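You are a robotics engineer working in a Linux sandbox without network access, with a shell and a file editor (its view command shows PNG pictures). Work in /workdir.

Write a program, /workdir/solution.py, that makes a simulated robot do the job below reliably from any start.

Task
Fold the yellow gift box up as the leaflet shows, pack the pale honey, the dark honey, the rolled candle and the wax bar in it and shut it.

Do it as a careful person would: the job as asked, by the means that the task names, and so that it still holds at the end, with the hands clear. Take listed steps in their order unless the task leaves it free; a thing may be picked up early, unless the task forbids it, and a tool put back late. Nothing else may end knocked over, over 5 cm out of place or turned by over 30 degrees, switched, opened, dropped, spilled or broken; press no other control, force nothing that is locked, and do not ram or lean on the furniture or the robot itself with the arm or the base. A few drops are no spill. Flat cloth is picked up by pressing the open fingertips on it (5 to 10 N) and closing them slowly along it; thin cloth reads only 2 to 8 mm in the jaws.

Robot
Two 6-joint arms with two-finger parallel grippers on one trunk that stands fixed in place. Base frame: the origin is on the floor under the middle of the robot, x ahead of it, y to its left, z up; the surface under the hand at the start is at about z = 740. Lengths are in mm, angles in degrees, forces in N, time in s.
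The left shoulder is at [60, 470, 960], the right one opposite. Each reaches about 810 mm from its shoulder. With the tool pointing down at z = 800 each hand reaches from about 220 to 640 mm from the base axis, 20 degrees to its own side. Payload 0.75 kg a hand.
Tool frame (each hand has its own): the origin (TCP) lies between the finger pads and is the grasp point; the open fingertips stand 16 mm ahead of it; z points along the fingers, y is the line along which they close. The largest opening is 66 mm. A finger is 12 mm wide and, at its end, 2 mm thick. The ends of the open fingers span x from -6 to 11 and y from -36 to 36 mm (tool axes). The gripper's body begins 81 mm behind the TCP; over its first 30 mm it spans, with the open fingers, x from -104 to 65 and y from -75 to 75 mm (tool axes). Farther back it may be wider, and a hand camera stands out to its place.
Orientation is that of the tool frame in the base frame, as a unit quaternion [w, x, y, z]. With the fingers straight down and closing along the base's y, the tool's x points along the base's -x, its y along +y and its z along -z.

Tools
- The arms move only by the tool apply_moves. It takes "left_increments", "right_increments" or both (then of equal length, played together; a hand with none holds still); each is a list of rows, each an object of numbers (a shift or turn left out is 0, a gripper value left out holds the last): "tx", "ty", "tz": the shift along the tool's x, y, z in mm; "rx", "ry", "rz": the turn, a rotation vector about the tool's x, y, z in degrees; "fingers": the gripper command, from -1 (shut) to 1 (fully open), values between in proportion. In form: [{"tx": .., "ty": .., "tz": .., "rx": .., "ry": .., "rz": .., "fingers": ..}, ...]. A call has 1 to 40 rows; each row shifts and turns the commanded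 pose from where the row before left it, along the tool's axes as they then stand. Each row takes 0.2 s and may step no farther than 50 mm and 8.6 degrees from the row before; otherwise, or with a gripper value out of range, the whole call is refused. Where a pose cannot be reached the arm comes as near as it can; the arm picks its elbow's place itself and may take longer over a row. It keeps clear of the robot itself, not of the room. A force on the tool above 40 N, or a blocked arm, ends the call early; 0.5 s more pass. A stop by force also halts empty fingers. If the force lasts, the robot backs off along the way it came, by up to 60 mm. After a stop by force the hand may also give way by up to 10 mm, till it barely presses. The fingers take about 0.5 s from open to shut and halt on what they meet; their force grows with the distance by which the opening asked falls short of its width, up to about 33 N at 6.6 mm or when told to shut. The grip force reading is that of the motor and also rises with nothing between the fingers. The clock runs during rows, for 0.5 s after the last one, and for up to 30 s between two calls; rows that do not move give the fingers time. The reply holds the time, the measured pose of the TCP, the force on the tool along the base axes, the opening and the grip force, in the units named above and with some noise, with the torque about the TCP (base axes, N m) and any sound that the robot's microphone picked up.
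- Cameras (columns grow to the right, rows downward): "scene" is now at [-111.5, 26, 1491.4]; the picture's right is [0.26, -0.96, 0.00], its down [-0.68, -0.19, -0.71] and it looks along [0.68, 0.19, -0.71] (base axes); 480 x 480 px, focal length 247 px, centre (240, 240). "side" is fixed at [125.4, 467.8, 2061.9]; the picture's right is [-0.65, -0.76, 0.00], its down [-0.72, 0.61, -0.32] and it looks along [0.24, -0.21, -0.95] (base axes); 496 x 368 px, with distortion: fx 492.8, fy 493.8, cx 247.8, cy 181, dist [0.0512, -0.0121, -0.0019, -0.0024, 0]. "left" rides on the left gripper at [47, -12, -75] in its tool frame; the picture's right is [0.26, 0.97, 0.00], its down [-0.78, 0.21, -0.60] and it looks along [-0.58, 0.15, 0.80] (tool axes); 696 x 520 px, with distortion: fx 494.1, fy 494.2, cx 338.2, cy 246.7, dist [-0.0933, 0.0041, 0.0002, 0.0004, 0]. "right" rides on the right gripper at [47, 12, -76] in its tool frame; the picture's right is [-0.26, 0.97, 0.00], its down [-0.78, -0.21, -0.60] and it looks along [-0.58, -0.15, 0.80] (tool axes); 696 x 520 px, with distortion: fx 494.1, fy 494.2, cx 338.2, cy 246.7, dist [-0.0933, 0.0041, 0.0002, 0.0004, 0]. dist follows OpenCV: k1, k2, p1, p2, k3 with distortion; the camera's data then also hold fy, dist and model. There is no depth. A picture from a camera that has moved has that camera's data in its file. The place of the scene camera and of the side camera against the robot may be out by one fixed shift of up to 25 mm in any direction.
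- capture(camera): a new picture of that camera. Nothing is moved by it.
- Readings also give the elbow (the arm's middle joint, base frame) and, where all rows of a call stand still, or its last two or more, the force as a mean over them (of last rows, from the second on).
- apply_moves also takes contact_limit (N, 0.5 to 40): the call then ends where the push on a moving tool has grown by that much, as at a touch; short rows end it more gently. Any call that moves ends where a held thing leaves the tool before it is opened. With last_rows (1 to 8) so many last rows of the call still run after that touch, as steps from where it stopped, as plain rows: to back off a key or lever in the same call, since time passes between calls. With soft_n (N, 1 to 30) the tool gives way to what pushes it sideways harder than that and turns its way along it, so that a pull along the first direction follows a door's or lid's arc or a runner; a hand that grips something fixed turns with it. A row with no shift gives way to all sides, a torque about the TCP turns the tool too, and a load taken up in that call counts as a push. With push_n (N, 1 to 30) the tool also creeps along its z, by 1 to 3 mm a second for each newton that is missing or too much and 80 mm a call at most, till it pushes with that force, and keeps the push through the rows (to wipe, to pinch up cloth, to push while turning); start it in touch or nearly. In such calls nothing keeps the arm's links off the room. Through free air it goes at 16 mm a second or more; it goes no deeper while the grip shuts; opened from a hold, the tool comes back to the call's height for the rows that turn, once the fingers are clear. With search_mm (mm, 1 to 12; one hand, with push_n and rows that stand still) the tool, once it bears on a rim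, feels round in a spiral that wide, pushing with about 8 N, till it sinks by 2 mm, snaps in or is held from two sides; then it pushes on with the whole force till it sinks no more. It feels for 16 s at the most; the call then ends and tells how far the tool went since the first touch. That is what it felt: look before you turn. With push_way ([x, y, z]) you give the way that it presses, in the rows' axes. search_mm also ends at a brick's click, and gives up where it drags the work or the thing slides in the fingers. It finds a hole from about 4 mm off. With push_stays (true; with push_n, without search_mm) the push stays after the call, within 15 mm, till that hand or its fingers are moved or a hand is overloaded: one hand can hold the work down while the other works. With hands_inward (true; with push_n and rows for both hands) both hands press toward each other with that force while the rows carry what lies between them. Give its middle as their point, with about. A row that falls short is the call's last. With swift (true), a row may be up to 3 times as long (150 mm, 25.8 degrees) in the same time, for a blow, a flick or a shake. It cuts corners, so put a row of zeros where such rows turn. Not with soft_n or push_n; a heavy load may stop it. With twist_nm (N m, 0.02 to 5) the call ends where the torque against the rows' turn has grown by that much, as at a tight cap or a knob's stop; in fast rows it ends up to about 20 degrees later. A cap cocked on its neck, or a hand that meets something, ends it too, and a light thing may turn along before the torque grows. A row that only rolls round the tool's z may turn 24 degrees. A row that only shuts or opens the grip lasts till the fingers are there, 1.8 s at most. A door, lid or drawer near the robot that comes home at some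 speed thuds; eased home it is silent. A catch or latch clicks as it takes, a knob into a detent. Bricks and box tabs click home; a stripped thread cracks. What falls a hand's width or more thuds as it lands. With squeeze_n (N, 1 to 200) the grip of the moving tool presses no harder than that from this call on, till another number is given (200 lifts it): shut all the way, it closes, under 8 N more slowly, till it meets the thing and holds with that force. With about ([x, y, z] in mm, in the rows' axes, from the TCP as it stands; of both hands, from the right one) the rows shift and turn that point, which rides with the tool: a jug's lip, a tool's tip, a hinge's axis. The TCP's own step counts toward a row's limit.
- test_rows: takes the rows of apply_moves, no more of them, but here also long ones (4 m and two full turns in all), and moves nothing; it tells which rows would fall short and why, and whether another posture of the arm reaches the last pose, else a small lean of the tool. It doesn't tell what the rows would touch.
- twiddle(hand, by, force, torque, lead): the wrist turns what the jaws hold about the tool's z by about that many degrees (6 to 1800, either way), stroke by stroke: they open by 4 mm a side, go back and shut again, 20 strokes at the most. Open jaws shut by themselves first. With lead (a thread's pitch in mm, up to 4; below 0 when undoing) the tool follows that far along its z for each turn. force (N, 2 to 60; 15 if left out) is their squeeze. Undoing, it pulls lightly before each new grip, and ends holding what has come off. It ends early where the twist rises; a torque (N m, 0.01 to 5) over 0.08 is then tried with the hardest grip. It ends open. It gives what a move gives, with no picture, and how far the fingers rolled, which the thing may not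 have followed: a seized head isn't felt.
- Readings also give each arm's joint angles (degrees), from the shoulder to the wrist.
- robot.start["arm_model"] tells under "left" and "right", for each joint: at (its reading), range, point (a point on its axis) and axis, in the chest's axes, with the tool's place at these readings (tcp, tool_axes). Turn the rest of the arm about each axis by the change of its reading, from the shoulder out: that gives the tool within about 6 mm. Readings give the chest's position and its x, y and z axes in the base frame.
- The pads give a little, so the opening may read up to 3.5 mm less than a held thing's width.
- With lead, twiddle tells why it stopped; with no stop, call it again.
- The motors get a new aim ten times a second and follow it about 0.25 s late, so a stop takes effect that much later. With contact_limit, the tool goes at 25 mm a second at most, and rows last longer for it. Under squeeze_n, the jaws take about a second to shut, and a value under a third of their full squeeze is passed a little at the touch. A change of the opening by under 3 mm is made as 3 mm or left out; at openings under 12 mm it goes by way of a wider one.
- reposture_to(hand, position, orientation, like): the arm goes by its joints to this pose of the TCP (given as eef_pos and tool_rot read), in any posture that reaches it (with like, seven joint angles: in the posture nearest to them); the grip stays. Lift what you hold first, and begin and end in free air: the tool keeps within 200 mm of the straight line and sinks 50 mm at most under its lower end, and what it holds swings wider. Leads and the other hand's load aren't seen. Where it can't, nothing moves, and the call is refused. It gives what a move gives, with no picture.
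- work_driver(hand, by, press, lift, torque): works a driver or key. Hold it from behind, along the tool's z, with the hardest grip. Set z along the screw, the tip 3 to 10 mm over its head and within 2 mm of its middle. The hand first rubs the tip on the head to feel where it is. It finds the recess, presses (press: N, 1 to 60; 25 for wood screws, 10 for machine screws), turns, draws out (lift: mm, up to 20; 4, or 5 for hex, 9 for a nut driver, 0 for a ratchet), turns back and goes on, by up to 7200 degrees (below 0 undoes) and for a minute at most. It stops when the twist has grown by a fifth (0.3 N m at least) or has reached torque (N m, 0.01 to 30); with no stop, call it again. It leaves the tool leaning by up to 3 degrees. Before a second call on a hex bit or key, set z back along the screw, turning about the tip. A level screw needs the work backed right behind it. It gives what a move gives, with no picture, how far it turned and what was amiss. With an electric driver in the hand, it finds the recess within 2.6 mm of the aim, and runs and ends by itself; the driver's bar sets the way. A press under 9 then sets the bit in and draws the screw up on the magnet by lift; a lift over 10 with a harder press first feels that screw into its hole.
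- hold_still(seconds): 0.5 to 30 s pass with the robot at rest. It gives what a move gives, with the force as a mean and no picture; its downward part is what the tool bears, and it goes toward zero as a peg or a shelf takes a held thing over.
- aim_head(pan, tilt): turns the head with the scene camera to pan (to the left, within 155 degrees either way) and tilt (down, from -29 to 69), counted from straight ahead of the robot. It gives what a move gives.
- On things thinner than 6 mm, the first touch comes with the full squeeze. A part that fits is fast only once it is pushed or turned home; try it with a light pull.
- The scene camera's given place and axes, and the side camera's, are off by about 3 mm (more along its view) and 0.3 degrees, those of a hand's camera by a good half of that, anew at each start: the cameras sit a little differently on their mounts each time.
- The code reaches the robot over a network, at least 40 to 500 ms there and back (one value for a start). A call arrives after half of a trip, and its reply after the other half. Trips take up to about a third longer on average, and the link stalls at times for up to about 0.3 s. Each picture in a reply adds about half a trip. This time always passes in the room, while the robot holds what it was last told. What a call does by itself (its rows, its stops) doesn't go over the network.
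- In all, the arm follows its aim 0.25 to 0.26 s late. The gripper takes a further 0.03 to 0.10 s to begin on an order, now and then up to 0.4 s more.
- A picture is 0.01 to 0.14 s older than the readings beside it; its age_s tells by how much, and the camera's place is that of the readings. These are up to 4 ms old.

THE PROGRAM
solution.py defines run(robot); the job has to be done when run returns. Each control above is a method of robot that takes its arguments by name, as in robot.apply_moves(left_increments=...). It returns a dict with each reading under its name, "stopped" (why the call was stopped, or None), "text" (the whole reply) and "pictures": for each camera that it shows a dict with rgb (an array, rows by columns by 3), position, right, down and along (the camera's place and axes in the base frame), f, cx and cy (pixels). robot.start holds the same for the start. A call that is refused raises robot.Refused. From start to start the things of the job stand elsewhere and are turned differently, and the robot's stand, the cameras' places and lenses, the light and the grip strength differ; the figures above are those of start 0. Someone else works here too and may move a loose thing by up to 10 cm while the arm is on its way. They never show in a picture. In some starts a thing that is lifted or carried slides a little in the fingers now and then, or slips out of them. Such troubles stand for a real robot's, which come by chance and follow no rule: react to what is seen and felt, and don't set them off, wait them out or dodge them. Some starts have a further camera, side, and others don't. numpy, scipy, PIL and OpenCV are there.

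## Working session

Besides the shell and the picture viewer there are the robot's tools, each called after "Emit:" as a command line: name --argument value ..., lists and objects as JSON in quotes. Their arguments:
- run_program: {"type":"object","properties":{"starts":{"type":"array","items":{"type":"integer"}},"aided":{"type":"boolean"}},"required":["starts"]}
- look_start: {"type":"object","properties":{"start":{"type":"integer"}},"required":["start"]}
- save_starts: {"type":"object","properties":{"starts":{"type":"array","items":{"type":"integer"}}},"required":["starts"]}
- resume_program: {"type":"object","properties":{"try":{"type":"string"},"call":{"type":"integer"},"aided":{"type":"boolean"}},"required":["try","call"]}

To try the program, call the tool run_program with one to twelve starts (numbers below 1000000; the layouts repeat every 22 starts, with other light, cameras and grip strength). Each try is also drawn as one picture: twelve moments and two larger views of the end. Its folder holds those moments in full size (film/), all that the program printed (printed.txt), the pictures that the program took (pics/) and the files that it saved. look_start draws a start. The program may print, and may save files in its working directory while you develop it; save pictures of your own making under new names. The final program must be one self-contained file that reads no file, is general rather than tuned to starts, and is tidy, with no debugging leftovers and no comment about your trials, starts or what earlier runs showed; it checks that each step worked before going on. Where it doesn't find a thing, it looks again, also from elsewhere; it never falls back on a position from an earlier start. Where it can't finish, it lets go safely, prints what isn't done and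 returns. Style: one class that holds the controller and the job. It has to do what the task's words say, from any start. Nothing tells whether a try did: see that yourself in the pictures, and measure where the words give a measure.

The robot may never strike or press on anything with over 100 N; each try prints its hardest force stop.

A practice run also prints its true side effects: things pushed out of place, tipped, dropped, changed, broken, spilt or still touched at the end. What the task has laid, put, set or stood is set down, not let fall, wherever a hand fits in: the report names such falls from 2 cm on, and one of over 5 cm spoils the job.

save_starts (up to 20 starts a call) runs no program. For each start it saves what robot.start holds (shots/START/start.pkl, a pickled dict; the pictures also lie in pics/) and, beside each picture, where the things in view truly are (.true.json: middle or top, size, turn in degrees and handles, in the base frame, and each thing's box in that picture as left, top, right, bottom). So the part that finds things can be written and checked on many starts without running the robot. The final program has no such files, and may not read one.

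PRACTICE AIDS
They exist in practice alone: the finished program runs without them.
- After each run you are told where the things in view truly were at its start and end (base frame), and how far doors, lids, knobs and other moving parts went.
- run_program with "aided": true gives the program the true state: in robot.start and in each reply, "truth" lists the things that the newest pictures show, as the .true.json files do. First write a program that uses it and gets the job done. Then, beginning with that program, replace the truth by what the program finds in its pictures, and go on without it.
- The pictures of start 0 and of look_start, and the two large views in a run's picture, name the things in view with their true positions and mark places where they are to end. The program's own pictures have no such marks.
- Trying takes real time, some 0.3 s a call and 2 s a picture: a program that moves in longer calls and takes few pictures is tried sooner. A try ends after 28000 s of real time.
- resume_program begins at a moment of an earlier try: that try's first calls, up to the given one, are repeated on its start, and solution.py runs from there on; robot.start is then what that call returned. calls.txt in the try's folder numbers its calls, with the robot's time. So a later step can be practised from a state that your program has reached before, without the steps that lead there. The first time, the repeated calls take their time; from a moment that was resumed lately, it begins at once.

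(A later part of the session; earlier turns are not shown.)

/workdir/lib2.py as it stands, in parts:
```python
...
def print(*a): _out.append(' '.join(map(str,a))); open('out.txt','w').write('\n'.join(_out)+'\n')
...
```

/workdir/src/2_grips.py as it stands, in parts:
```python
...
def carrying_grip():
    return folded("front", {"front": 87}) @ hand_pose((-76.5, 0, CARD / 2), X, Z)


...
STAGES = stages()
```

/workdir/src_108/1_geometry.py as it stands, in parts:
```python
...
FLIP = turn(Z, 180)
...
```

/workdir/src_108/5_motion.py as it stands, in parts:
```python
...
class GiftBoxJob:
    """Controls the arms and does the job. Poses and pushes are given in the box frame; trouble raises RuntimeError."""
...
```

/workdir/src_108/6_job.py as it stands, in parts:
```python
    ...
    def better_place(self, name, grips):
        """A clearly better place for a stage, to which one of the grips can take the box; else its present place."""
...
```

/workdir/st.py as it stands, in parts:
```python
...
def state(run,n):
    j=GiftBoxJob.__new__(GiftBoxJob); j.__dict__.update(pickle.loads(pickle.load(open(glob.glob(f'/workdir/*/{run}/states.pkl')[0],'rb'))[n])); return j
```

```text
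truly, parts that move: yellow gift box back wall turns from 90 (shut) to 0 (open) degrees: -0 at the start, -0.1 to 148.5 on the way, 91.2 at the end; yellow gift box lid turns from 90 (shut) to 0 (open) degrees: -0 at the start, -5.9 to 90.1 on the way, 90.1 at the end; yellow gift box left lid wing turns from 90 (shut) to 0 (open) degrees: 0 at the start, 0 to 159.1 on the way, 92.8 at the end; yellow gift box left back ear turns from 90 (shut) to 0 (open) degrees: 0 at the start, -28 to 165.6 on the way, 89.5 at the end; yellow gift box right lid wing turns from 90 (shut) to 0 (open) degrees: 0 at the start, 0 to 158.9 on the way, 93 at the end; yellow gift box right back ear turns from 90 (shut) to 0 (open) degrees: 0 at the start, -13.4 to 142.9 on the way, 89.5 at the end; yellow gift box tuck flap turns from 90 (shut) to 0 (open) degrees: -0 at the start, -34.5 to 123 on the way, 89.6 at the end; yellow gift box right inner wall turns from 90 (shut) to 0 (open) degrees: 0 at the start, -0.3 to 99.6 on the way, 89.8 at the end

start 4: the program did not end by itself; ended at 768 s after 330 calls; force stops 0; side effects: none; picture: runs/108_start4/film.png
truly, at the start (base frame, mm): yellow gift box middle [367.0, 288.0, 741.0], turned -77.0 degrees; pale honey middle [381.0, -34.0, 767.0], turned -16.0 degrees; yellow gift box inside top [371.0, 289.0, 743.0], turned -77.0 degrees; dark honey middle [457.0, -57.0, 767.0], turned -16.0 degrees; rolled candle middle [352.0, -130.0, 765.0], turned -16.0 degrees; wax bar middle [429.0, -152.0, 758.0], turned 74.0 degrees; honey gift fittings board middle [405.0, -93.0, 744.0], turned -16.0 degrees; yellow gift box right front ear middle [309.0, 156.0, 741.0], turned to -0.0 degrees (shut 90.0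, open 0.0); yellow gift box right inner wall middle [411.0, 99.0, 741.0], turned to 0.0 degrees (shut 90.0, open 0.0); yellow gift box right outer wall middle [395.0, 166.0, 741.0], turned to -0.0 degrees (shut 90.0, open 0.0); yellow gift box right wall top middle [403.0, 133.0, 741.0], turned to 0.0 degrees (shut 90.0, open 0.0); yellow gift box front wall middle [281.0, 268.0, 741.0], turned to 0.0 degrees (shut 90.0, open 0.0); yellow gift box right back ear middle [477.0, 196.0, 741.0], turned to 0.0 degrees (shut 90.0, open 0.0); yellow gift box back wall middle [453.0, 308.0, 741.0], turned to -0.0 degrees (shut 90.0, open 0.0); yellow gift box left front ear middle [256.0, 380.0, 741.0], turned to -0.0 degrees (shut 90.0, open 0.0); yellow gift box left outer wall middle [338.0, 410.0, 741.0], turned to -0.0 degrees (shut 90.0, open 0.0)
truly, at the end (base frame, mm): yellow gift box middle [434.0, 338.0, 741.0], turned -108.0 degrees; pale honey middle [381.0, -34.0, 767.0], turned -16.0 degrees; yellow gift box inside top [438.0, 337.0, 743.0], turned -108.0 degrees; dark honey middle [457.0, -57.0, 767.0], turned -16.0 degrees; rolled candle middle [352.0, -130.0, 765.0], turned -16.0 degrees; wax bar middle [429.0, -152.0, 758.0], turned 74.0 degrees; yellow gift box tuck flap middle [490.0, 320.0, 942.0], turned to -0.0 degrees (shut 90.0, open 0.0); yellow gift box lid middle [489.0, 320.0, 859.0], turned to -0.2 degrees (shut 90.0, open 0.0); yellow gift box front wall middle [380.0, 356.0, 773.0], turned to 89.2 degrees (shut 90.0, open 0.0); yellow gift box left lid wing middle [522.0, 420.0, 860.0], turned to -0.3 degrees (shut 90.0, open 0.0); yellow gift box left wall top middle [462.0, 424.0, 805.0], turned to 86.7 degrees (shut 90.0, open 0.0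); yellow gift box right lid wing middle [456.0, 220.0, 860.0], turned to 0.3 degrees (shut 90.0, open 0.0); yellow gift box right wall top middle [406.0, 253.0, 805.0], turned to 87.2 degrees (shut 90.0, open 0.0); yellow gift box left front ear middle [432.0, 434.0, 772.0], turned to 89.5 degrees (shut 90.0, open 0.0); yellow gift box right front ear middle [375.0, 263.0, 772.0], turned to 89.5 degrees (shut 90.0, open 0.0); yellow gift box left inner wall middle [461.0, 420.0, 774.0], turned to 92.6 degrees (shut 90.0, open 0.0)
truly, parts that move: yellow gift box right front ear turns from 90 (shut) to 0 (open) degrees: -0 at the start, -12.8 to 151.3 on the way, 89.5 at the end; yellow gift box right inner wall turns from 90 (shut) to 0 (open) degrees: 0 at the start, 0 to 104.2 on the way, 92.1 at the end; yellow gift box right outer wall turns from 90 (shut) to 0 (open) degrees: -0 at the start, -0 to 90.4 on the way, 89.6 at the end; yellow gift box right wall top turns from 90 (shut) to 0 (open) degrees: 0 at the start, 0 to 98.9 on the way, 87.2 at the end; yellow gift box front wall turns from 90 (shut) to 0 (open) degrees: 0 at the start, 0 to 148.4 on the way, 89.2 at the end; yellow gift box right back ear turns from 90 (shut) to 0 (open) degrees: 0 at the start, -13.8 to 137.9 on the way, 89.5 at the end; yellow gift box back wall turns from 90 (shut) to 0 (open) degrees: -0 at the start, -0 to 148.6 on the way, 89.2 at the end; yellow gift box left front ear turns from 90 (shut) to 0 (open) degrees: -0 at the start, -26.9 to 145.1 on the way, 89.5 at the end

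start 6: the program ran to its end; ended at 1159 s after 533 calls; force stops 0; side effects: none; picture: runs/108_start6/film.png
truly, at the start (base frame, mm): yellow gift box middle [331.0, 348.0, 741.0], turned -90.0 degrees; pale honey middle [558.0, -2.0, 767.0], turned -149.0 degrees; yellow gift box inside top [335.0, 348.0, 743.0], turned -90.0 degrees; dark honey middle [490.0, -44.0, 767.0], turned -149.0 degrees; rolled candle middle [506.0, 83.0, 765.0], turned -149.0 degrees; wax bar middle [438.0, 41.0, 758.0], turned -59.0 degrees; yellow gift box back wall middle [420.0, 348.0, 741.0], turned to -0.0 degrees (shut 90.0, open 0.0); yellow gift box left back ear middle [418.0, 463.0, 741.0], turned to 0.0 degrees (shut 90.0, open 0.0); yellow gift box left outer wall middle [332.0, 473.0, 741.0], turned to -0.0 degrees (shut 90.0, open 0.0); yellow gift box lid middle [506.0, 348.0, 741.0], turned to -0.0 degrees (shut 90.0, open 0.0); yellow gift box left lid wing middle [506.0, 453.0, 741.0], turned to 0.0 degrees (shut 90.0, open 0.0); yellow gift box left wall top middle [332.0, 508.0, 741.0], turned to 0.0 degrees (shut 90.0, open 0.0); yellow gift box left inner wall middle [332.0, 542.0, 741.0], turned to 0.0 degrees (shut 90.0, open 0.0); yellow gift box right back ear middle [418.0, 233.0, 741.0], turned to 0.0 degrees (shut 90.0, open 0.0); yellow gift box front wall middle [244.0, 348.0, 741.0], turned to 0.0 degrees (shut 90.0, open 0.0); yellow gift box left front ear middle [245.0, 463.0, 741.0], turned to -0.0 degrees (shut 90.0, open 0.0)
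truly, at the end (base frame, mm): yellow gift box middle [439.0, 268.0, 741.0], turned -60.0 degrees; pale honey middle [486.0, 247.0, 762.0], turned -72.0 degrees; yellow gift box inside top [443.0, 271.0, 743.0], turned -60.0 degrees; dark honey middle [457.0, 292.0, 762.0], turned -72.0 degrees; rolled candle middle [437.0, 249.0, 760.0], turned -71.0 degrees; wax bar middle [419.0, 310.0, 753.0], turned 32.0 degrees; yellow gift box left wall top middle [394.0, 346.0, 805.0], turned to 88.0 degrees (shut 90.0, open 0.0); yellow gift box lid middle [439.0, 269.0, 802.0], turned to 91.2 degrees (shut 90.0, open 0.0); yellow gift box left front ear middle [366.0, 330.0, 772.0], turned to 89.5 degrees (shut 90.0, open 0.0); yellow gift box left lid wing middle [399.0, 339.0, 779.0], turned to 92.7 degrees (shut 90.0, open 0.0); yellow gift box left inner wall middle [396.0, 343.0, 774.0], turned to 91.4 degrees (shut 90.0, open 0.0); yellow gift box left outer wall middle [392.0, 349.0, 773.0], turned to 89.6 degrees (shut 90.0, open 0.0); yellow gift box front wall middle [390.0, 240.0, 773.0], turned to 89.2 degrees (shut 90.0, open 0.0); yellow gift box tuck flap middle [393.0, 241.0, 772.0], turned to 88.4 degrees (shut 90.0, open 0.0); yellow gift box left back ear middle [421.0, 362.0, 771.0], turned to 89.5 degrees (shut 90.0, open 0.0); yellow gift box right wall top middle [485.0, 191.0, 805.0], turned to 89.0 degrees (shut 90.0, open 0.0)
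truly, parts that move: yellow gift box back wall turns from 90 (shut) to 0 (open) degrees: -0 at the start, -0 to 147.5 on the way, 91.2 at the end; yellow gift box left back ear turns from 90 (shut) to 0 (open) degrees: 0 at the start, -25.2 to 140 on the way, 89.5 at the end; yellow gift box left outer wall turns from 90 (shut) to 0 (open) degrees: -0 at the start, -0.4 to 90.4 on the way, 89.6 at the end; yellow gift box lid turns from 90 (shut) to 0 (open) degrees: -0 at the start, -5.5 to 91.3 on the way, 91.2 at the end; yellow gift box left lid wing turns from 90 (shut) to 0 (open) degrees: 0 at the start, 0 to 159.5 on the way, 92.7 at the end; yellow gift box left wall top turns from 90 (shut) to 0 (open) degrees: 0 at the start, 0 to 97.3 on the way, 88 at the end; yellow gift box left inner wall turns from 90 (shut) to 0 (open) degrees: 0 at the start, 0 to 99.9 on the way, 91.4 at the end; yellow gift box right back ear turns from 90 (shut) to 0 (open) degrees: 0 at the start, -12.2 to 167.1 on the way, 89.5 at the end

start 8: the program did not end by itself; ended at 507 s after 205 calls; force stops 0; side effects: none; picture: runs/108_start8/film.png
truly, at the start (base frame, mm): yellow gift box middle [294.0, 208.0, 741.0], turned -104.0 degrees; pale honey middle [323.0, -226.0, 767.0], turned 141.0 degrees; yellow gift box inside top [298.0, 207.0, 743.0], turned -104.0 degrees; dark honey middle [261.0, -176.0, 767.0], turned 141.0 degrees; rolled candle middle [386.0, -149.0, 765.0], turned 141.0 degrees; wax bar middle [324.0, -98.0, 758.0], turned -129.0 degrees; yellow gift box back wall middle [379.0, 187.0, 741.0], turned to -0.0 degrees (shut 90.0, open 0.0); yellow gift box lid middle [463.0, 167.0, 741.0], turned to -0.0 degrees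 (shut 90.0, open 0.0); yellow gift box left back ear middle [405.0, 300.0, 741.0], turned to 0.0 degrees (shut 90.0, open 0.0); yellow gift box left lid wing middle [488.0, 269.0, 741.0], turned to 0.0 degrees (shut 90.0, open 0.0); honey gift fittings board middle [324.0, -162.0, 744.0], turned 141.0 degrees; yellow gift box tuck flap middle [544.0, 148.0, 741.0], turned to -0.0 degrees (shut 90.0, open 0.0); yellow gift box left outer wall middle [323.0, 330.0, 741.0], turned to -0.0 degrees (shut 90.0, open 0.0); yellow gift box right lid wing middle [439.0, 65.0, 741.0], turned to 0.0 degrees (shut 90.0, open 0.0); yellow gift box right back ear middle [351.0, 76.0, 741.0], turned to 0.0 degrees (shut 90.0, open 0.0); yellow gift box left wall top middle [331.0, 364.0, 741.0], turned to 0.0 degrees (shut 90.0, open 0.0)
truly, at the end (base frame, mm): yellow gift box middle [411.0, 324.0, 742.0], turned -106.0 degrees; pale honey middle [323.0, -228.0, 767.0], turned 141.0 degrees; yellow gift box inside top [415.0, 323.0, 743.0], turned -106.0 degrees; dark honey middle [261.0, -178.0, 767.0], turned 141.0 degrees; rolled candle middle [386.0, -150.0, 765.0], turned 141.0 degrees; wax bar middle [323.0, -100.0, 758.0], turned -129.0 degrees; yellow gift box tuck flap middle [526.0, 291.0, 932.0], turned to -0.0 degrees (shut 90.0, open 0.0); yellow gift box front wall middle [353.0, 341.0, 772.0], turned to 82.5 degrees (shut 90.0, open 0.0); yellow gift box lid middle [501.0, 298.0, 853.0], turned to -0.1 degrees (shut 90.0, open 0.0); yellow gift box left lid wing middle [530.0, 400.0, 854.0], turned to 0.6 degrees (shut 90.0, open 0.0); yellow gift box left front ear middle [402.0, 423.0, 775.0], turned to 83.4 degrees (shut 90.0, open 0.0); yellow gift box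 left back ear middle [476.0, 396.0, 778.0], turned to 96.3 degrees (shut 90.0, open 0.0); yellow gift box right front ear middle [349.0, 242.0, 775.0], turned to 75.1 degrees (shut 90.0, open 0.0); yellow gift box right lid wing middle [472.0, 197.0, 854.0], turned to 0.4 degrees (shut 90.0, open 0.0); yellow gift box back wall middle [475.0, 306.0, 772.0], turned to 71.7 degrees (shut 90.0, open 0.0); yellow gift box left outer wall middle [445.0, 444.0, 741.0], turned to -0.0 degrees (shut 90.0, open 0.0)
truly, parts that move: yellow gift box back wall turns from 90 (shut) to 0 (open) degrees: -0 at the start, -0 to 148.3 on the way, 71.7 at the end; yellow gift box lid turns from 90 (shut) to 0 (open) degrees: -0 at the start, -0.2 to 0.1 on the way, -0.1 at the end; yellow gift box left back ear turns from 90 (shut) to 0 (open) degrees: 0 at the start, -27.7 to 166.7 on the way, 96.3 at the end; yellow gift box left lid wing turns from 90 (shut) to 0 (open) degrees: 0 at the start, 0 to 0.6 on the way, 0.6 at the end; yellow gift box tuck flap turns from 90 (shut) to 0 (open) degrees: -0 at the start, -0 to -0 on the way, -0 at the end; yellow gift box left outer wall turns from 90 (shut) to 0 (open) degrees: -0 at the start, -0 to 2.5 on the way, -0 at the end; yellow gift box right lid wing turns from 90 (shut) to 0 (open) degrees: 0 at the start, 0 to 0.5 on the way, 0.4 at the end; yellow gift box right back ear turns from 90 (shut) to 0 (open) degrees: 0 at the start, -13.2 to 143.2 on the way, 83.9 at the end

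start 11: the program ran to its end; ended at 1509 s after 607 calls; force stops 0; side effects: none; picture: runs/108_start11/film.png
truly, at the start (base frame, mm): yellow gift box middle [353.0, 105.0, 741.0], turned -113.0 degrees; pale honey middle [261.0, -206.0, 767.0], turned 21.0 degrees; yellow gift box inside top [357.0, 103.0, 743.0], turned -113.0 degrees; dark honey middle [335.0, -177.0, 767.0], turned 21.0 degrees; rolled candle middle [297.0, -299.0, 765.0], turned 21.0 degrees; wax bar middle [372.0, -270.0, 758.0], turned 111.0 degrees; yellow gift box right outer wall middle [305.0, -10.0, 741.0], turned to -0.0 degrees (shut 90.0, open 0.0); yellow gift box back wall middle [434.0, 71.0, 741.0], turned to -0.0 degrees (shut 90.0, open 0.0); yellow gift box right back ear middle [389.0, -34.0, 741.0], turned to 0.0 degrees (shut 90.0, open 0.0); yellow gift box front wall middle [272.0, 139.0, 741.0], turned to 0.0 degrees (shut 90.0, open 0.0); yellow gift box right wall top middle [292.0, -43.0, 741.0], turned to 0.0 degrees (shut 90.0, open 0.0); yellow gift box right front ear middle [229.0, 32.0, 741.0], turned to -0.0 degrees (shut 90.0, open 0.0); yellow gift box right inner wall middle [278.0, -74.0, 741.0], turned to 0.0 degrees (shut 90.0, open 0.0); honey gift fittings board middle [316.0, -238.0, 744.0], turned 21.0 degrees; yellow gift box lid middle [514.0, 38.0, 741.0], turned to -0.0 degrees (shut 90.0, open 0.0); yellow gift box right lid wing middle [474.0, -59.0, 741.0], turned to 0.0 degrees (shut 90.0, open 0.0)
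truly, at the end (base frame, mm): yellow gift box middle [419.0, 262.0, 741.0], turned -58.0 degrees; pale honey middle [462.0, 228.0, 762.0], turned 112.0 degrees; yellow gift box inside top [423.0, 264.0, 743.0], turned -58.0 degrees; dark honey middle [436.0, 282.0, 762.0], turned 83.0 degrees; rolled candle middle [421.0, 237.0, 760.0], turned 124.0 degrees; wax bar middle [390.0, 302.0, 753.0], turned -146.0 degrees; yellow gift box tuck flap middle [370.0, 231.0, 858.0], turned to 61.8 degrees (shut 90.0, open 0.0); yellow gift box left lid wing middle [374.0, 329.0, 819.0], turned to 93.4 degrees (shut 90.0, open 0.0); yellow gift box lid middle [429.0, 268.0, 837.0], turned to 52.0 degrees (shut 90.0, open 0.0); yellow gift box left wall top middle [371.0, 338.0, 805.0], turned to 82.0 degrees (shut 90.0, open 0.0); yellow gift box left front ear middle [345.0, 322.0, 771.0], turned to 89.5 degrees (shut 90.0, open 0.0); yellow gift box left inner wall middle [373.0, 335.0, 774.0], turned to 97.3 degrees (shut 90.0, open 0.0); yellow gift box left outer wall middle [369.0, 341.0, 773.0], turned to 89.6 degrees (shut 90.0, open 0.0); yellow gift box left back ear middle [397.0, 355.0, 771.0], turned to 89.5 degrees (shut 90.0, open 0.0); yellow gift box front wall middle [372.0, 232.0, 773.0], turned to 90.7 degrees (shut 90.0, open 0.0); yellow gift box right lid wing middle [460.0, 192.0, 819.0], turned to 92.9 degrees (shut 90.0, open 0.0)
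truly, parts that move: yellow gift box right outer wall turns from 90 (shut) to 0 (open) degrees: -0 at the start, -0 to 90.4 on the way, 89.6 at the end; yellow gift box back wall turns from 90 (shut) to 0 (open) degrees: -0 at the start, -0 to 148.3 on the way, 91.2 at the end; yellow gift box right back ear turns from 90 (shut) to 0 (open) degrees: 0 at the start, -13.1 to 135.8 on the way, 89.5 at the end; yellow gift box front wall turns from 90 (shut) to 0 (open) degrees: 0 at the start, 0 to 147.2 on the way, 90.7 at the end; yellow gift box right wall top turns from 90 (shut) to 0 (open) degrees: 0 at the start, 0 to 99.7 on the way, 84.7 at the end; yellow gift box right front ear turns from 90 (shut) to 0 (open) degrees: -0 at the start, -11.3 to 155.9 on the way, 89.5 at the end; yellow gift box right inner wall turns from 90 (shut) to 0 (open) degrees: 0 at the start, -0.3 to 105 on the way, 94.6 at the end; yellow gift box lid turns from 90 (shut) to 0 (open) degrees: -0 at the start, -5 to 85.2 on the way, 52 at the end

start 14: the program did not end by itself; ended at 886 s after 349 calls; force stops 0; side effects: none; picture: runs/108_start14/film.png
truly, at the start (base frame, mm): yellow gift box middle [303.0, 407.0, 741.0], turned -73.0 degrees; pale honey middle [386.0, -12.0, 767.0], turned 152.0 degrees; yellow gift box inside top [307.0, 408.0, 743.0], turned -73.0 degrees; dark honey middle [315.0, 25.0, 767.0], turned 152.0 degrees; rolled candle middle [433.0, 76.0, 765.0], turned 152.0 degrees; wax bar middle [362.0, 113.0, 758.0], turned -118.0 degrees; honey gift fittings board middle [374.0, 50.0, 744.0], turned 152.0 degrees; yellow gift box back wall middle [387.0, 433.0, 741.0], turned to -0.0 degrees (shut 90.0, open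 0.0); yellow gift box right inner wall middle [360.0, 222.0, 741.0], turned to 0.0 degrees (shut 90.0, open 0.0); yellow gift box left back ear middle [352.0, 543.0, 741.0], turned to 0.0 degrees (shut 90.0, open 0.0); yellow gift box lid middle [470.0, 459.0, 741.0], turned to -0.0 degrees (shut 90.0, open 0.0); yellow gift box right wall top middle [350.0, 254.0, 741.0], turned to 0.0 degrees (shut 90.0, open 0.0); yellow gift box right back ear middle [420.0, 323.0, 741.0], turned to 0.0 degrees (shut 90.0, open 0.0); yellow gift box left outer wall middle [266.0, 527.0, 741.0], turned to -0.0 degrees (shut 90.0, open 0.0); yellow gift box right front ear middle [254.0, 272.0, 741.0], turned to -0.0 degrees (shut 90.0, open 0.0); yellow gift box right outer wall middle [340.0, 288.0, 741.0], turned to -0.0 degrees (shut 90.0, open 0.0)
truly, at the end (base frame, mm): yellow gift box middle [474.0, 390.0, 741.0], turned -64.0 degrees; pale honey middle [386.0, -14.0, 767.0], turned 152.0 degrees; yellow gift box inside top [478.0, 392.0, 743.0], turned -64.0 degrees; dark honey middle [315.0, 23.0, 767.0], turned 152.0 degrees; rolled candle middle [433.0, 75.0, 765.0], turned 152.0 degrees; wax bar middle [362.0, 112.0, 758.0], turned -118.0 degrees; yellow gift box tuck flap middle [527.0, 416.0, 942.0], turned to 0.0 degrees (shut 90.0, open 0.0); yellow gift box left lid wing middle [480.0, 510.0, 860.0], turned to 0.1 degrees (shut 90.0, open 0.0); yellow gift box lid middle [526.0, 416.0, 859.0], turned to -0.2 degrees (shut 90.0, open 0.0); yellow gift box left wall top middle [435.0, 471.0, 805.0], turned to 84.7 degrees (shut 90.0, open 0.0); yellow gift box left front ear middle [406.0, 457.0, 772.0], turned to 89.5 degrees (shut 90.0, open 0.0); yellow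 gift box front wall middle [423.0, 365.0, 773.0], turned to 89.2 degrees (shut 90.0, open 0.0); yellow gift box left inner wall middle [436.0, 468.0, 774.0], turned to 94.6 degrees (shut 90.0, open 0.0); yellow gift box left outer wall middle [433.0, 474.0, 773.0], turned to 89.6 degrees (shut 90.0, open 0.0); yellow gift box left back ear middle [463.0, 485.0, 772.0], turned to 89.5 degrees (shut 90.0, open 0.0); yellow gift box right lid wing middle [573.0, 321.0, 860.0], turned to 0.1 degrees (shut 90.0, open 0.0)
truly, parts that move: yellow gift box back wall turns from 90 (shut) to 0 (open) degrees: -0 at the start, -0.1 to 148.8 on the way, 89.5 at the end; yellow gift box right inner wall turns from 90 (shut) to 0 (open) degrees: 0 at the start, -0.1 to 108.1 on the way, 93.1 at the end; yellow gift box left back ear turns from 90 (shut) to 0 (open) degrees: 0 at the start, -29.3 to 167.5 on the way, 89.5 at the end; yellow gift box lid turns from 90 (shut) to 0 (open) degrees: -0 at the start, -0.7 to 0.1 on the way, -0.2 at the end; yellow gift box right wall top turns from 90 (shut) to 0 (open) degrees: 0 at the start, 0 to 99.7 on the way, 86.3 at the end; yellow gift box right back ear turns from 90 (shut) to 0 (open) degrees: 0 at the start, -14.4 to 142.6 on the way, 89.5 at the end; yellow gift box left outer wall turns from 90 (shut) to 0 (open) degrees: -0 at the start, -0 to 90.4 on the way, 89.6 at the end; yellow gift box right front ear turns from 90 (shut) to 0 (open) degrees: -0 at the start, -12.5 to 157.4 on the way, 89.5 at the end

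start 15: the program did not end by itself; ended at 412 s after 188 calls; force stops 0; side effects: none; picture: runs/108_start15/film.png
truly, at the start (base frame, mm): yellow gift box middle [251.0, 295.0, 741.0], turned -94.0 degrees; pale honey middle [392.0, -135.0, 767.0], turned 67.0 degrees; yellow gift box inside top [255.0, 295.0, 743.0], turned -94.0 degrees; dark honey middle [423.0, -61.0, 767.0], turned 67.0 degrees; rolled candle middle [484.0, -173.0, 765.0], turned 67.0 degrees; wax bar middle [515.0, -100.0, 758.0], turned 157.0 degrees; yellow gift box lid middle [425.0, 284.0, 741.0], turned to -0.0 degrees (shut 90.0, open 0.0); yellow gift box left lid wing middle [432.0, 389.0, 741.0], turned to 0.0 degrees (shut 90.0, open 0.0); yellow gift box back wall middle [339.0, 289.0, 741.0], turned to -0.0 degrees (shut 90.0, open 0.0); yellow gift box tuck flap middle [507.0, 278.0, 741.0], turned to -0.0 degrees (shut 90.0, open 0.0); yellow gift box left back ear middle [345.0, 404.0, 741.0], turned to 0.0 degrees (shut 90.0, open 0.0); honey gift leaflet middle [656.0, 288.0, 873.0], turned -75.0 degrees; yellow gift box right lid wing middle [418.0, 179.0, 741.0], turned to 0.0 degrees (shut 90.0, open 0.0); yellow gift box right back ear middle [330.0, 175.0, 741.0], turned to 0.0 degrees (shut 90.0, open 0.0); yellow gift box left outer wall middle [259.0, 420.0, 741.0], turned to -0.0 degrees (shut 90.0, open 0.0); yellow gift box left wall top middle [261.0, 455.0, 741.0], turned to 0.0 degrees (shut 90.0, open 0.0)
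truly, at the end (base frame, mm): yellow gift box middle [345.0, 464.0, 741.0], turned -95.0 degrees; pale honey middle [392.0, -135.0, 767.0], turned 67.0 degrees; yellow gift box inside top [349.0, 464.0, 743.0], turned -95.0 degrees; dark honey middle [423.0, -61.0, 767.0], turned 67.0 degrees; rolled candle middle [484.0, -173.0, 765.0], turned 67.0 degrees; wax bar middle [515.0, -100.0, 758.0], turned 157.0 degrees; yellow gift box tuck flap middle [466.0, 454.0, 931.0], turned to -0.0 degrees (shut 90.0, open 0.0); yellow gift box lid middle [440.0, 456.0, 853.0], turned to -0.1 degrees (shut 90.0, open 0.0); yellow gift box right lid wing middle [431.0, 351.0, 854.0], turned to 0.3 degrees (shut 90.0, open 0.0); yellow gift box front wall middle [283.0, 469.0, 772.0], turned to 78.8 degrees (shut 90.0, open 0.0); yellow gift box right front ear middle [300.0, 376.0, 776.0], turned to 87.6 degrees (shut 90.0, open 0.0); yellow gift box left lid wing middle [448.0, 561.0, 853.0], turned to 0.4 degrees (shut 90.0, open 0.0); yellow gift box right back ear middle [380.0, 371.0, 778.0], turned to 91.5 degrees (shut 90.0, open 0.0); yellow gift box left front ear middle [315.0, 558.0, 776.0], turned to 86.8 degrees (shut 90.0, open 0.0); yellow gift box back wall middle [412.0, 458.0, 771.0], turned to 71.2 degrees (shut 90.0, open 0.0); yellow gift box right outer wall middle [335.0, 339.0, 741.0], turned to -0.0 degrees (shut 90.0, open 0.0)
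truly, parts that move: yellow gift box lid turns from 90 (shut) to 0 (open) degrees: -0 at the start, -0.2 to 0.1 on the way, -0.1 at the end; yellow gift box left lid wing turns from 90 (shut) to 0 (open) degrees: 0 at the start, 0 to 0.4 on the way, 0.4 at the end; yellow gift box back wall turns from 90 (shut) to 0 (open) degrees: -0 at the start, -0 to 148.2 on the way, 71.2 at the end; yellow gift box tuck flap turns from 90 (shut) to 0 (open) degrees: -0 at the start, -0 to -0 on the way, -0 at the end; yellow gift box left back ear turns from 90 (shut) to 0 (open) degrees: 0 at the start, -27.4 to 56.2 on the way, 3.2 at the end; yellow gift box right lid wing turns from 90 (shut) to 0 (open) degrees: 0 at the start, 0 to 0.3 on the way, 0.3 at the end; yellow gift box right back ear turns from 90 (shut) to 0 (open) degrees: 0 at the start, -12.7 to 158.2 on the way, 91.5 at the end; yellow gift box left outer wall turns from 90 (shut) to 0 (open) degrees: -0 at the start, -0 to 2.4 on the way, -0 at the end

start 19: the program ran to its end; ended at 1369 s after 608 calls; force stops 0; side effects: none; picture: runs/108_start19/film.png
truly, at the start (base frame, mm): yellow gift box middle [265.0, 338.0, 741.0], turned -73.0 degrees; pale honey middle [363.0, -104.0, 767.0], turned 69.0 degrees; yellow gift box inside top [269.0, 339.0, 743.0], turned -73.0 degrees; dark honey middle [392.0, -29.0, 767.0], turned 69.0 degrees; rolled candle middle [457.0, -139.0, 765.0], turned 69.0 degrees; wax bar middle [485.0, -64.0, 758.0], turned 159.0 degrees; yellow gift box lid middle [432.0, 389.0, 741.0], turned to -0.0 degrees (shut 90.0, open 0.0); yellow gift box right lid wing middle [463.0, 288.0, 741.0], turned to 0.0 degrees (shut 90.0, open 0.0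); yellow gift box back wall middle [350.0, 363.0, 741.0], turned to -0.0 degrees (shut 90.0, open 0.0); yellow gift box right back ear middle [382.0, 253.0, 741.0], turned to 0.0 degrees (shut 90.0, open 0.0); yellow gift box tuck flap middle [511.0, 413.0, 741.0], turned to -0.0 degrees (shut 90.0, open 0.0); yellow gift box left lid wing middle [402.0, 489.0, 741.0], turned to 0.0 degrees (shut 90.0, open 0.0); yellow gift box right outer wall middle [302.0, 218.0, 741.0], turned to -0.0 degrees (shut 90.0, open 0.0); yellow gift box left back ear middle [315.0, 473.0, 741.0], turned to 0.0 degrees (shut 90.0, open 0.0); honey gift leaflet middle [686.0, 349.0, 873.0], turned -80.0 degrees; yellow gift box right wall top middle [312.0, 185.0, 741.0], turned to 0.0 degrees (shut 90.0, open 0.0)
truly, at the end (base frame, mm): yellow gift box middle [412.0, 274.0, 741.0], turned -46.0 degrees; pale honey middle [426.0, 297.0, 762.0], turned 177.0 degrees; yellow gift box inside top [415.0, 277.0, 743.0], turned -46.0 degrees; dark honey middle [459.0, 258.0, 762.0], turned 136.0 degrees; rolled candle middle [416.0, 255.0, 760.0], turned -36.0 degrees; wax bar middle [384.0, 310.0, 753.0], turned 45.0 degrees; yellow gift box left wall top middle [350.0, 339.0, 805.0], turned to 84.2 degrees (shut 90.0, open 0.0); yellow gift box lid middle [412.0, 274.0, 802.0], turned to 91.2 degrees (shut 90.0, open 0.0); yellow gift box left lid wing middle [357.0, 333.0, 779.0], turned to 92.8 degrees (shut 90.0, open 0.0); yellow gift box left front ear middle [327.0, 317.0, 772.0], turned to 89.5 degrees (shut 90.0, open 0.0); yellow gift box left inner wall middle [352.0, 336.0, 774.0], turned to 95.1 degrees (shut 90.0, open 0.0); yellow gift box left outer wall middle [347.0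, 341.0, 773.0], turned to 89.6 degrees (shut 90.0, open 0.0); yellow gift box left back ear middle [372.0, 360.0, 771.0], turned to 89.5 degrees (shut 90.0, open 0.0); yellow gift box front wall middle [371.0, 235.0, 773.0], turned to 89.2 degrees (shut 90.0, open 0.0); yellow gift box tuck flap middle [373.0, 237.0, 772.0], turned to 88.4 degrees (shut 90.0, open 0.0); yellow gift box back wall middle [452.0, 313.0, 773.0], turned to 91.2 degrees (shut 90.0, open 0.0)
truly, parts that move: yellow gift box lid turns from 90 (shut) to 0 (open) degrees: -0 at the start, -4.4 to 91.2 on the way, 91.2 at the end; yellow gift box right lid wing turns from 90 (shut) to 0 (open) degrees: 0 at the start, 0 to 158.1 on the way, 92.5 at the end; yellow gift box back wall turns from 90 (shut) to 0 (open) degrees: -0 at the start, -0 to 148.6 on the way, 91.2 at the end; yellow gift box right back ear turns from 90 (shut) to 0 (open) degrees: 0 at the start, -13.6 to 142.7 on the way, 89.5 at the end; yellow gift box tuck flap turns from 90 (shut) to 0 (open) degrees: -0 at the start, -37.7 to 121.1 on the way, 88.4 at the end; yellow gift box left lid wing turns from 90 (shut) to 0 (open) degrees: 0 at the start, -0.2 to 158.2 on the way, 92.8 at the end; yellow gift box right outer wall turns from 90 (shut) to 0 (open) degrees: -0 at the start, -0 to 90.4 on the way, 89.6 at the end; yellow gift box left back ear turns from 90 (shut) to 0 (open) degrees: 0 at the start, -28.6 to 142.1 on the way, 89.5 at the end
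```

```bash
cd /workdir; ./keep 108; ./sm 108 'FAIL|HALT' 130; for i in 1 4 8 14 15; do tail -c 300 runs/108_start$i/printed.txt; done; free -m; cat /sys/fs/cgroup/memory.max /sys/fs/cgroup/memory.events 2>/dev/null; dmesg 2>/dev/null | tail -3
```

```text
== 108_start0: #310 step15 lock_side[-1] t=777
FAIL raise_wall (-1,) the crease ('front ear', 1) stands at 19 degrees only
FAIL lock_side (-1,) stopped in row 3 (left hand): the force on the tool passed its limit at 43 N (the readings
FAIL lock_side (-1,) the tabs of the side wall didn't click
FAIL lock_side (-1,) the tabs of the side wall didn't click
HALT the tabs of the side wall didn't click
== 108_start1: #250 step12 carry['sides'] t=530
== 108_start11: #555 step31 shut_lid[] t=1381
FAIL shut_lid () the crease lid stands at 48 degrees only
FAIL shut_lid () the crease lid stands at 54 degrees only
FAIL shut_lid () the crease lid stands at 55 degrees only
HALT the crease lid stands at 55 degrees only
== 108_start14: #338 step19 carry['packing'] t=856
== 108_start15: #156 step7 fold_ear[1, -1] t=351
FAIL fold_ear (1, -1) reposture_to was refused: it found no way there; nothing moved
== 108_start19: #608 END t=1368
FAIL raise_wall (1,) the crease ('back ear', 1) stands at 18 degrees only
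FAIL raise_wall (-1,) the crease ('front ear', 1) stands at 7 degrees only
FAIL fold_wing (-1,) stopped in row 12 (left hand): the arm was blocked; the commanded pose is now the measured
== 108_start3: #547 END t=1288
FAIL raise_wall (1,) the crease ('back ear', 1) stands at 14 degrees only
FAIL raise_wall (-1,) the crease ('front ear', 1) stands at 13 degrees only
FAIL fold_wing (-1,) stopped in row 10 (left hand): the arm was blocked; the commanded pose is now the measured
== 108_start4: #330 step19 carry['packing'] t=767
== 108_start6: #533 END t=1159
FAIL rock (-1,) the crease ('outer', -1) stands at 23 degrees only
== 108_start8: #205 step9 carry['rocking'] t=506
               total        used        free      shared  buff/cache   available
Mem:            3984         309         111          13        3808        3675
Swap:              0           0           0
```

```bash
cd /workdir && cat st.py; cat > t1.py <<'E'
import tracemalloc,time,resource
from st import *
print(resource.getrusage(0).ru_maxrss/1e3)
j=state('108_start4',330)
for n in STAGES:
    tracemalloc.start(); t=time.time(); p=GiftBoxJob.better_place(j,n,[carrying_grip(),carrying_grip()@FLIP]); print(n,p,len(STAGES[n].room),tracemalloc.get_traced_memory()[1]/1e6,time.time()-t); tracemalloc.stop()
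E
python3 t1.py; cat src/3_vision.py
```

```text
from ld import *
def state(run,n):
    j=GiftBoxJob.__new__(GiftBoxJob); j.__dict__.update(pickle.loads(pickle.load(open(glob.glob(f'/workdir/*/{run}/states.pkl')[0],'rb'))[n])); return j
97.812
back wall [365. 320.   8.] 494 211.833369 0.6059989929199219
front wall [425. 335. -12.] 666 294.454521 0.8209197521209717
ears [439.1 337.  -18.3] 1158 431.674519 1.38191819190979
rocking [450. 335. -14.] 636 320.477725 0.832329511642456
sides [439.1 337.  -18.3] 986 338.496742 1.000875473022461
packing [430. 295.  12.] 491 415.749988 0.8673856258392334
wings [385. 260.  12.] 562 186.987865 0.5172421932220459
lid [410. 365. -44.] 560 426.859189 1.73726224899292
# ---------------------------------------------------------------- seeing the box

# What the open fingers hide from the left hand's camera, as directions in that camera's frame.
FINGER_SHADOWS = [[(.5, .8), (.31, -.05), (.35, -.14), (1., .18), (1., .8)],
                  [(-.8, .8), (-.32, -.2), (-.32, -.31), (-1., -.3), (-1., .8)]]
WARM_GREY = np.float32([1.02, 1, .95])
JITTER_SPREAD = np.r_[[.7] * 3, [.15] * 3]
LOOSE = {"x": 50, "y": 50, "yaw": 20}


def project(view, points):
    """The pixels at which points of the base frame appear."""
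    x, y, z = np.moveaxis(apply(invert(view.camera), points), -1, 0)
    x, y = x / np.maximum(z, 1), y / np.maximum(z, 1)
    k1, k2, p1, p2, k3 = view.distortion
    r = np.minimum(x * x + y * y, 2)
    gain = 1 + k1 * r + k2 * r ** 2 + k3 * r ** 3
    bent = [x * gain + 2 * p1 * x * y + p2 * (r + 2 * x * x), y * gain + p1 * (r + 2 * y * y) + 2 * p2 * x * y]
    return np.clip(np.stack(bent, -1) * view.focal + view.centre, -3000, 3000)


def sample(image, pixels):
    """The image's values between its pixels; 0 outside it."""
    rows = pixels.astype(np.float32).reshape(-1, pixels.shape[-2], 2)
    return cv2.remap(image, rows, None, cv2.INTER_LINEAR).reshape(pixels.shape[:-1] + image.shape[2:])


def camera_pose(picture):
    axes = np.array([picture["right"], picture["down"], picture["along"]]).T
    return frame(Rotation.from_matrix(axes).as_matrix(), picture["position"])


def make_view(picture, arm=None, q=None):
    """A picture with its camera, how yellow it is, and where it shows card (1), none (-1) or only the robot (0).

    Its `gold` is its yellow tint together with the white gleams on the jars' lids.
    """
    rgb = picture["rgb"].astype(np.float32)
    cast = np.median(np.vstack([rgb[(rgb.min(2) > .6 * rgb.max(2)) & (rgb.max(2) > 90)], np.ones((500, 3), np.float32)]), 0)
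    rgb *= cast[1] / cast * WARM_GREY
    yellow = np.maximum(np.minimum(rgb[..., 0], 1.15 * rgb[..., 1]) - rgb[..., 2], 0)
    view = SimpleNamespace(
        rgb=rgb, yellow=cv2.GaussianBlur(yellow, (0, 0), .8), camera=camera_pose(picture), arm=arm, q=q,
        focal=np.array([picture["f"], picture.get("fy", picture["f"])]), centre=np.array([picture["cx"], picture["cy"]]),
        distortion=np.array(picture.get("dist", [0] * 5), float), jitter=np.zeros(6))
    hidden = np.zeros(yellow.shape, np.uint8)
    if arm is None:
        hidden[rgb.max(2) < 85] = 1
    else:
        for shadow in FINGER_SHADOWS:
            points = 100 * np.c_[np.array(shadow) * (-arm.sign, 1), np.ones(len(shadow))]
            cv2.fillPoly(hidden, [project(view, apply(view.camera, points)).astype(np.int32)], 1)
        mount_camera(view)
        deck = lattice(range(0, 186, 5), range(-100, 700, 5), [TABLE_Z + 93])
        for spot, depth in zip(project(view, deck).astype(int).tolist(), apply(invert(view.camera), deck)[:, 2]):
            cv2.circle(hidden, spot, int(2000 / max(depth, 50)), 1, -1)
        hidden = cv2.dilate(hidden, np.ones((25, 25), np.uint8))
    hidden[:4] = hidden[-4:] = hidden[:, :4] = hidden[:, -4:] = 1
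    view.open = 1 - hidden.astype(np.float32)
    view.tint = yellow / (rgb.max(2) + 30)
    _, patches, sizes, _ = cv2.connectedComponentsWithStats((picture["rgb"][..., :2].min(2) > 244).astype(np.uint8))
    view.gold = np.maximum(view.tint, np.float32(.55) * (sizes[patches, 4] < (.16 * picture["f"]) ** 2) * (arm is not None))
    view.card = np.clip((view.tint - .37) / .1, -1, 1) * view.open
    return view


def mount_camera(view):
    errors = view.arm.errors
    mount = view.arm.mount @ nudge(errors[9:12] + view.jitter[:3], errors[12:] + view.jitter[3:])
    view.camera = tip_at(view.arm, view.q) @ invert(TIP) @ mount


def silhouette(view, poses, scale=1):
    corners = [apply(pose, panel.corners) for pose, panel in zip(poses, PANELS.values())]
    pixels = ((project(view, np.vstack(corners)) + .5) / scale - .5) * 8
    mask = np.zeros(np.array(view.card.shape) // scale, np.uint8)
    for outline in np.split(pixels.astype(np.int32), np.cumsum([len(c) for c in corners])[:-1]):
        cv2.fillConvexPoly(mask, outline, 1, shift=3)
    return mask


def climb(score, start, steps, rounds):
    """A pattern search for the nearest peak of a score; the steps are halved from round to round."""
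    best, top = np.array(start, float), score(start)
    moves = np.vstack([np.diag(steps), -np.diag(steps)]).astype(float)
    for _ in range(rounds):
        improved = True
        while improved:
            improved = False
            for move in moves:
                value = score(best + move)
                if value > top:
                    best, top, improved = best + move, value, True
        moves /= 2
    return best, top


def overlay(views, state):
    """The box moved on the table to where it best covers the yellow in the views."""
    shape = panel_poses(dict(state, x=0, y=0, yaw=0))
    small = [cv2.resize(view.card, None, fx=.25, fy=.25, interpolation=cv2.INTER_AREA) for view in views]

    def score(place):
        poses = on_table(place) @ shift(z=-TABLE_Z) @ shape
        return sum((card * silhouette(view, poses, 4)).sum() for view, card in zip(views, small))

    place, _ = climb(score, [state[key] for key in STATE[:3]], (8, 8, 4), 4)
    return {**state, **dict(zip(STATE, place))}


def expected_edges(view, state):
    """The points at which the yellow should end in the view, each with the way in which it ends."""
    poses = panel_poses(state)
    eye = view.camera[:3, 3]
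    axes, origins = poses[EDGE_PANEL, :3, :3], poses[EDGE_PANEL, :3, 3]
    middle = np.einsum("nij,nj->ni", axes[..., :2], EDGES[:, 1:3]) + axes[..., 2] * CARD / 2 + origins
    outward = np.einsum("nij,nj->ni", axes[..., :2], EDGES[:, 3:5])
    facing = axes[..., 2] * np.sign(((eye - middle) * axes[..., 2]).sum(1))[:, None]
    near, far = middle + facing * CARD / 2, middle - facing * CARD / 2
    pixel, far_pixel, along, out = project(view, np.array([near, far, near + np.cross(facing, outward), near + outward]))
    normal = unit((along - pixel) @ [[0, -1], [1, 0]])
    normal *= np.sign(((out - pixel) * normal).sum(1))[:, None]
    band = ((far_pixel - pixel) * normal).sum(1)
    cover = silhouette(view, poses)
    backed = sample(cover, pixel + normal * (np.maximum(band, 0) + 3.5)[:, None]) > 0
    seen = sample(view.open, pixel) > .9
    for number, (pose, panel) in enumerate(zip(poses, PANELS.values())):
        start, stop = (apply(shift(z=-CARD / 2) @ invert(pose), points) for points in (eye, near))
        behind = np.flatnonzero(seen & (stop[:, 2] * start[2] < 0) & (EDGE_PANEL != number))
        crossing = start + (stop[behind] - start) * (start[2] / (start[2] - stop[behind, 2]))[:, None]
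        seen[behind] = (crossing[:, :2] @ panel.outward.T > panel.reach + 2).any(1) | (norm(crossing - stop[behind]) < 3)
    kind = EDGES[:, 5]
    front = seen & (~backed | (kind == 2) | (kind == 1) & (band > 1))
    rear = seen & backed & (kind == 1) & (band > 1.5)
    return SimpleNamespace(
        panel=np.r_[EDGE_PANEL[front], EDGE_PANEL[rear]], point=np.r_[near[front], far[rear]], poses=poses, cover=cover,
        pixel=np.r_[pixel[front], far_pixel[rear]], normal=np.r_[normal[front], -normal[rear]],
        weight=np.where(np.r_[kind[front], kind[rear]] > 0, 1, .3))


def edge_strength(view, edges, offsets):
    """How sharply (0 to 1) the yellow ends at these distances from each expected edge."""
    spots = edges.pixel[:, None] + edges.normal[:, None] * offsets[:, None]
    along = edges.normal[:, None] @ [[0, -1], [1, 0]]
    inside, outside = (sum(sample(view.yellow, spots + edges.normal[:, None] * step + along * slide)
                           for slide in (-2.5, 0, 2.5)) / 3 for step in (-1.2, 1.2))
    return np.maximum(inside - outside, 0) / 130 * (sample(view.open, spots) > .9)


def match_score(view, state):
    """Grows with each expected edge and face that shows, and falls with each that doesn't."""
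    edges = expected_edges(view, state)
    if not len(edges.panel):
        return 0
    strength = edge_strength(view, edges, np.arange(-2, 2.1)).max(1)
    return (edges.weight * (np.minimum(strength / .3, 1) - .45)).sum() + (view.card * edges.cover).sum() / 150


def match_edges(view, state, radius):
    """Notes in the view where each expected edge is really seen, within a radius in pixels."""
    view.edges = edges = expected_edges(view, state)
    edges.local = np.einsum("nji,nj->ni", edges.poses[edges.panel, :3, :3], edges.point - edges.poses[edges.panel, :3, 3])
    edges.found = np.zeros(len(edges.panel), bool)
    if len(edges.panel):
        offsets = np.arange(-radius, radius + .1, .5)
        strength = edge_strength(view, edges, offsets)
        best = (np.sqrt(strength) * (1 - .4 * (offsets / max(radius, 8)) ** 2)).argmax(1)
        edges.found = (strength[np.arange(len(best)), best] > .12) & (abs(offsets[best]) < radius)
        edges.pixel = edges.pixel + edges.normal * offsets[best, None]


def twist(axis, pivot=None):
    """The motion of a degree about an axis through a pivot or, without one, of a millimetre along it."""
    return np.r_[0, 0, 0, axis] if pivot is None else np.radians(np.r_[axis, np.cross(pivot, axis)])


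def adjust(views, state, guess, spread, tolerance, jitter=1., calibrate=False):
    """One robust Gauss-Newton step on the matched edges.

    It moves the box's state, held to a guess by its spread, each view's own jitter and, when calibrating, the
    errors of the arm that took the views.
    """
    arm, poses, count = views[0].arm, panel_poses(state), len(STATE)
    creases = [twist(pose[:3, :3] @ panel.axis, apply(pose, panel.pivot)) for pose, panel in zip(poses, PANELS.values())]
    scale = np.r_[[spread.get(key, 0) for key in STATE], ERROR_SPREAD * calibrate, np.tile(JITTER_SPREAD * jitter, len(views))]
    away = np.concatenate([[state[key] - guess[key] for key in STATE], arm.errors] + [view.jitter for view in views])
    matrix, pull = np.eye(len(scale)), -away * (scale > 0) / np.maximum(scale, 1e-9)
    for number, view in enumerate(views):
        edges, camera = view.edges, view.camera
        points = np.einsum("nij,nj->ni", poses[edges.panel, :3, :3], edges.local) + poses[edges.panel, :3, 3]
        misses = ((project(view, points + np.array([0 * X, X, Y, Z])[:, None]) - edges.pixel) * edges.normal).sum(2)
        edges.miss, slope = misses[0], (misses[1:] - misses[0]).T
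        _, pivots, axes = chain(arm, view.q + arm.errors[:6])
        mount = [twist(axis) for axis in camera[:3, :3].T] + [twist(axis, camera[:3, 3]) for axis in camera[:3, :3].T]
        body = [twist(axis, pivot) for axis, pivot in zip(axes, pivots)] + [twist(X), twist(Y), twist(Z)]
        lever = np.c_[np.cross(points, slope), slope]
        rows = np.zeros((len(points), len(scale)))
        rows[:, :count] = lever @ np.array([twist(X), twist(Y)] + creases).T * MOVED_BY[edges.panel]
        rows[:, count:count + 15] = -lever @ np.array(body + mount).T
        rows[:, count + 15 + 6 * number:count + 21 + 6 * number] = rows[:, count + 9:count + 15]
        rows *= scale
        weight = edges.found * edges.weight / (1 + (edges.miss / tolerance) ** 2) ** 2 / (2 * tolerance ** 2)
        matrix += rows.T @ (rows * weight[:, None])
        pull -= rows.T @ (weight * edges.miss)
    step = np.linalg.solve(matrix, pull) * scale
    arm.errors = arm.errors + step[count:count + 15]
    for view, change in zip(views, step[count + 15:].reshape(-1, 6)):
        view.jitter = view.jitter + change
        mount_camera(view)
    return {key: state[key] + change for key, change in zip(STATE, step)}


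def refine(views, state, guess, spread, radii, jitter=1.):
    for radius in radii:
        for view in views:
            match_edges(view, state, radius)
        for _ in range(2):
            state = adjust(views, state, guess, spread, radius / 2, jitter)
    return state


def fit_box(views, before, changes, locked):
    """The box's state in the views, after an attempt to bring some creases to the angles given in `changes`.

    It also gives the least lead in score that the angles found for those creases have over much different ones.
    """
    def score(option):
        return sum(match_score(view, option) for view in views)

    bent = [crease for crease in CREASES if crease in changes or before[crease] > 15 and crease not in locked]
    spread = {**dict.fromkeys(CREASES, 1.5), **dict.fromkeys(bent, 5), **dict.fromkeys(changes, 15), **LOOSE}
    options = []
    for part in (1, .5, 0) if changes else [0]:
        guess = {**before, **{crease: before[crease] + part * (angle - before[crease]) for crease, angle in changes.items()}}
        rough = overlay(views, guess)
        starts = [guess] + [dict(rough, x=rough["x"] + x, y=rough["y"] + y) for x, y in lattice((-18, -9, 0, 9), (-8, 0, 8))]
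        options += [refine(views, start, guess, spread, (14, 8, 5), jitter=0) for start in starts]
    state, lead = max(options, key=score), np.inf
    for crease in bent:
        aim = changes.get(crease, before[crease])
        angles = np.r_[state[crease], np.arange(max(min(before[crease], aim) - 20, -4), max(before[crease], aim) + 20, 2.)]
        doubts = np.minimum(abs(angles - aim) / 5, 2) if crease in changes else abs(angles - aim)
        scores = np.array([score({**state, crease: angle}) for angle in angles]) - doubts
        state[crease] = angles[scores.argmax()]
        if crease in changes:
            lead = min(lead, scores.max() - scores[abs(angles - state[crease]) > 18].max())
    return refine(views, state, {**before, **{crease: state[crease] for crease in bent}}, spread, (6, 4, 3)), lead


def support(views):
    """How many of the expected edge points were seen in their place, and what share that is."""
    good = np.concatenate([view.edges.found & (abs(view.edges.miss) < 2) for view in views])
    return good.sum(), good.sum() / max(len(good), 1)
```

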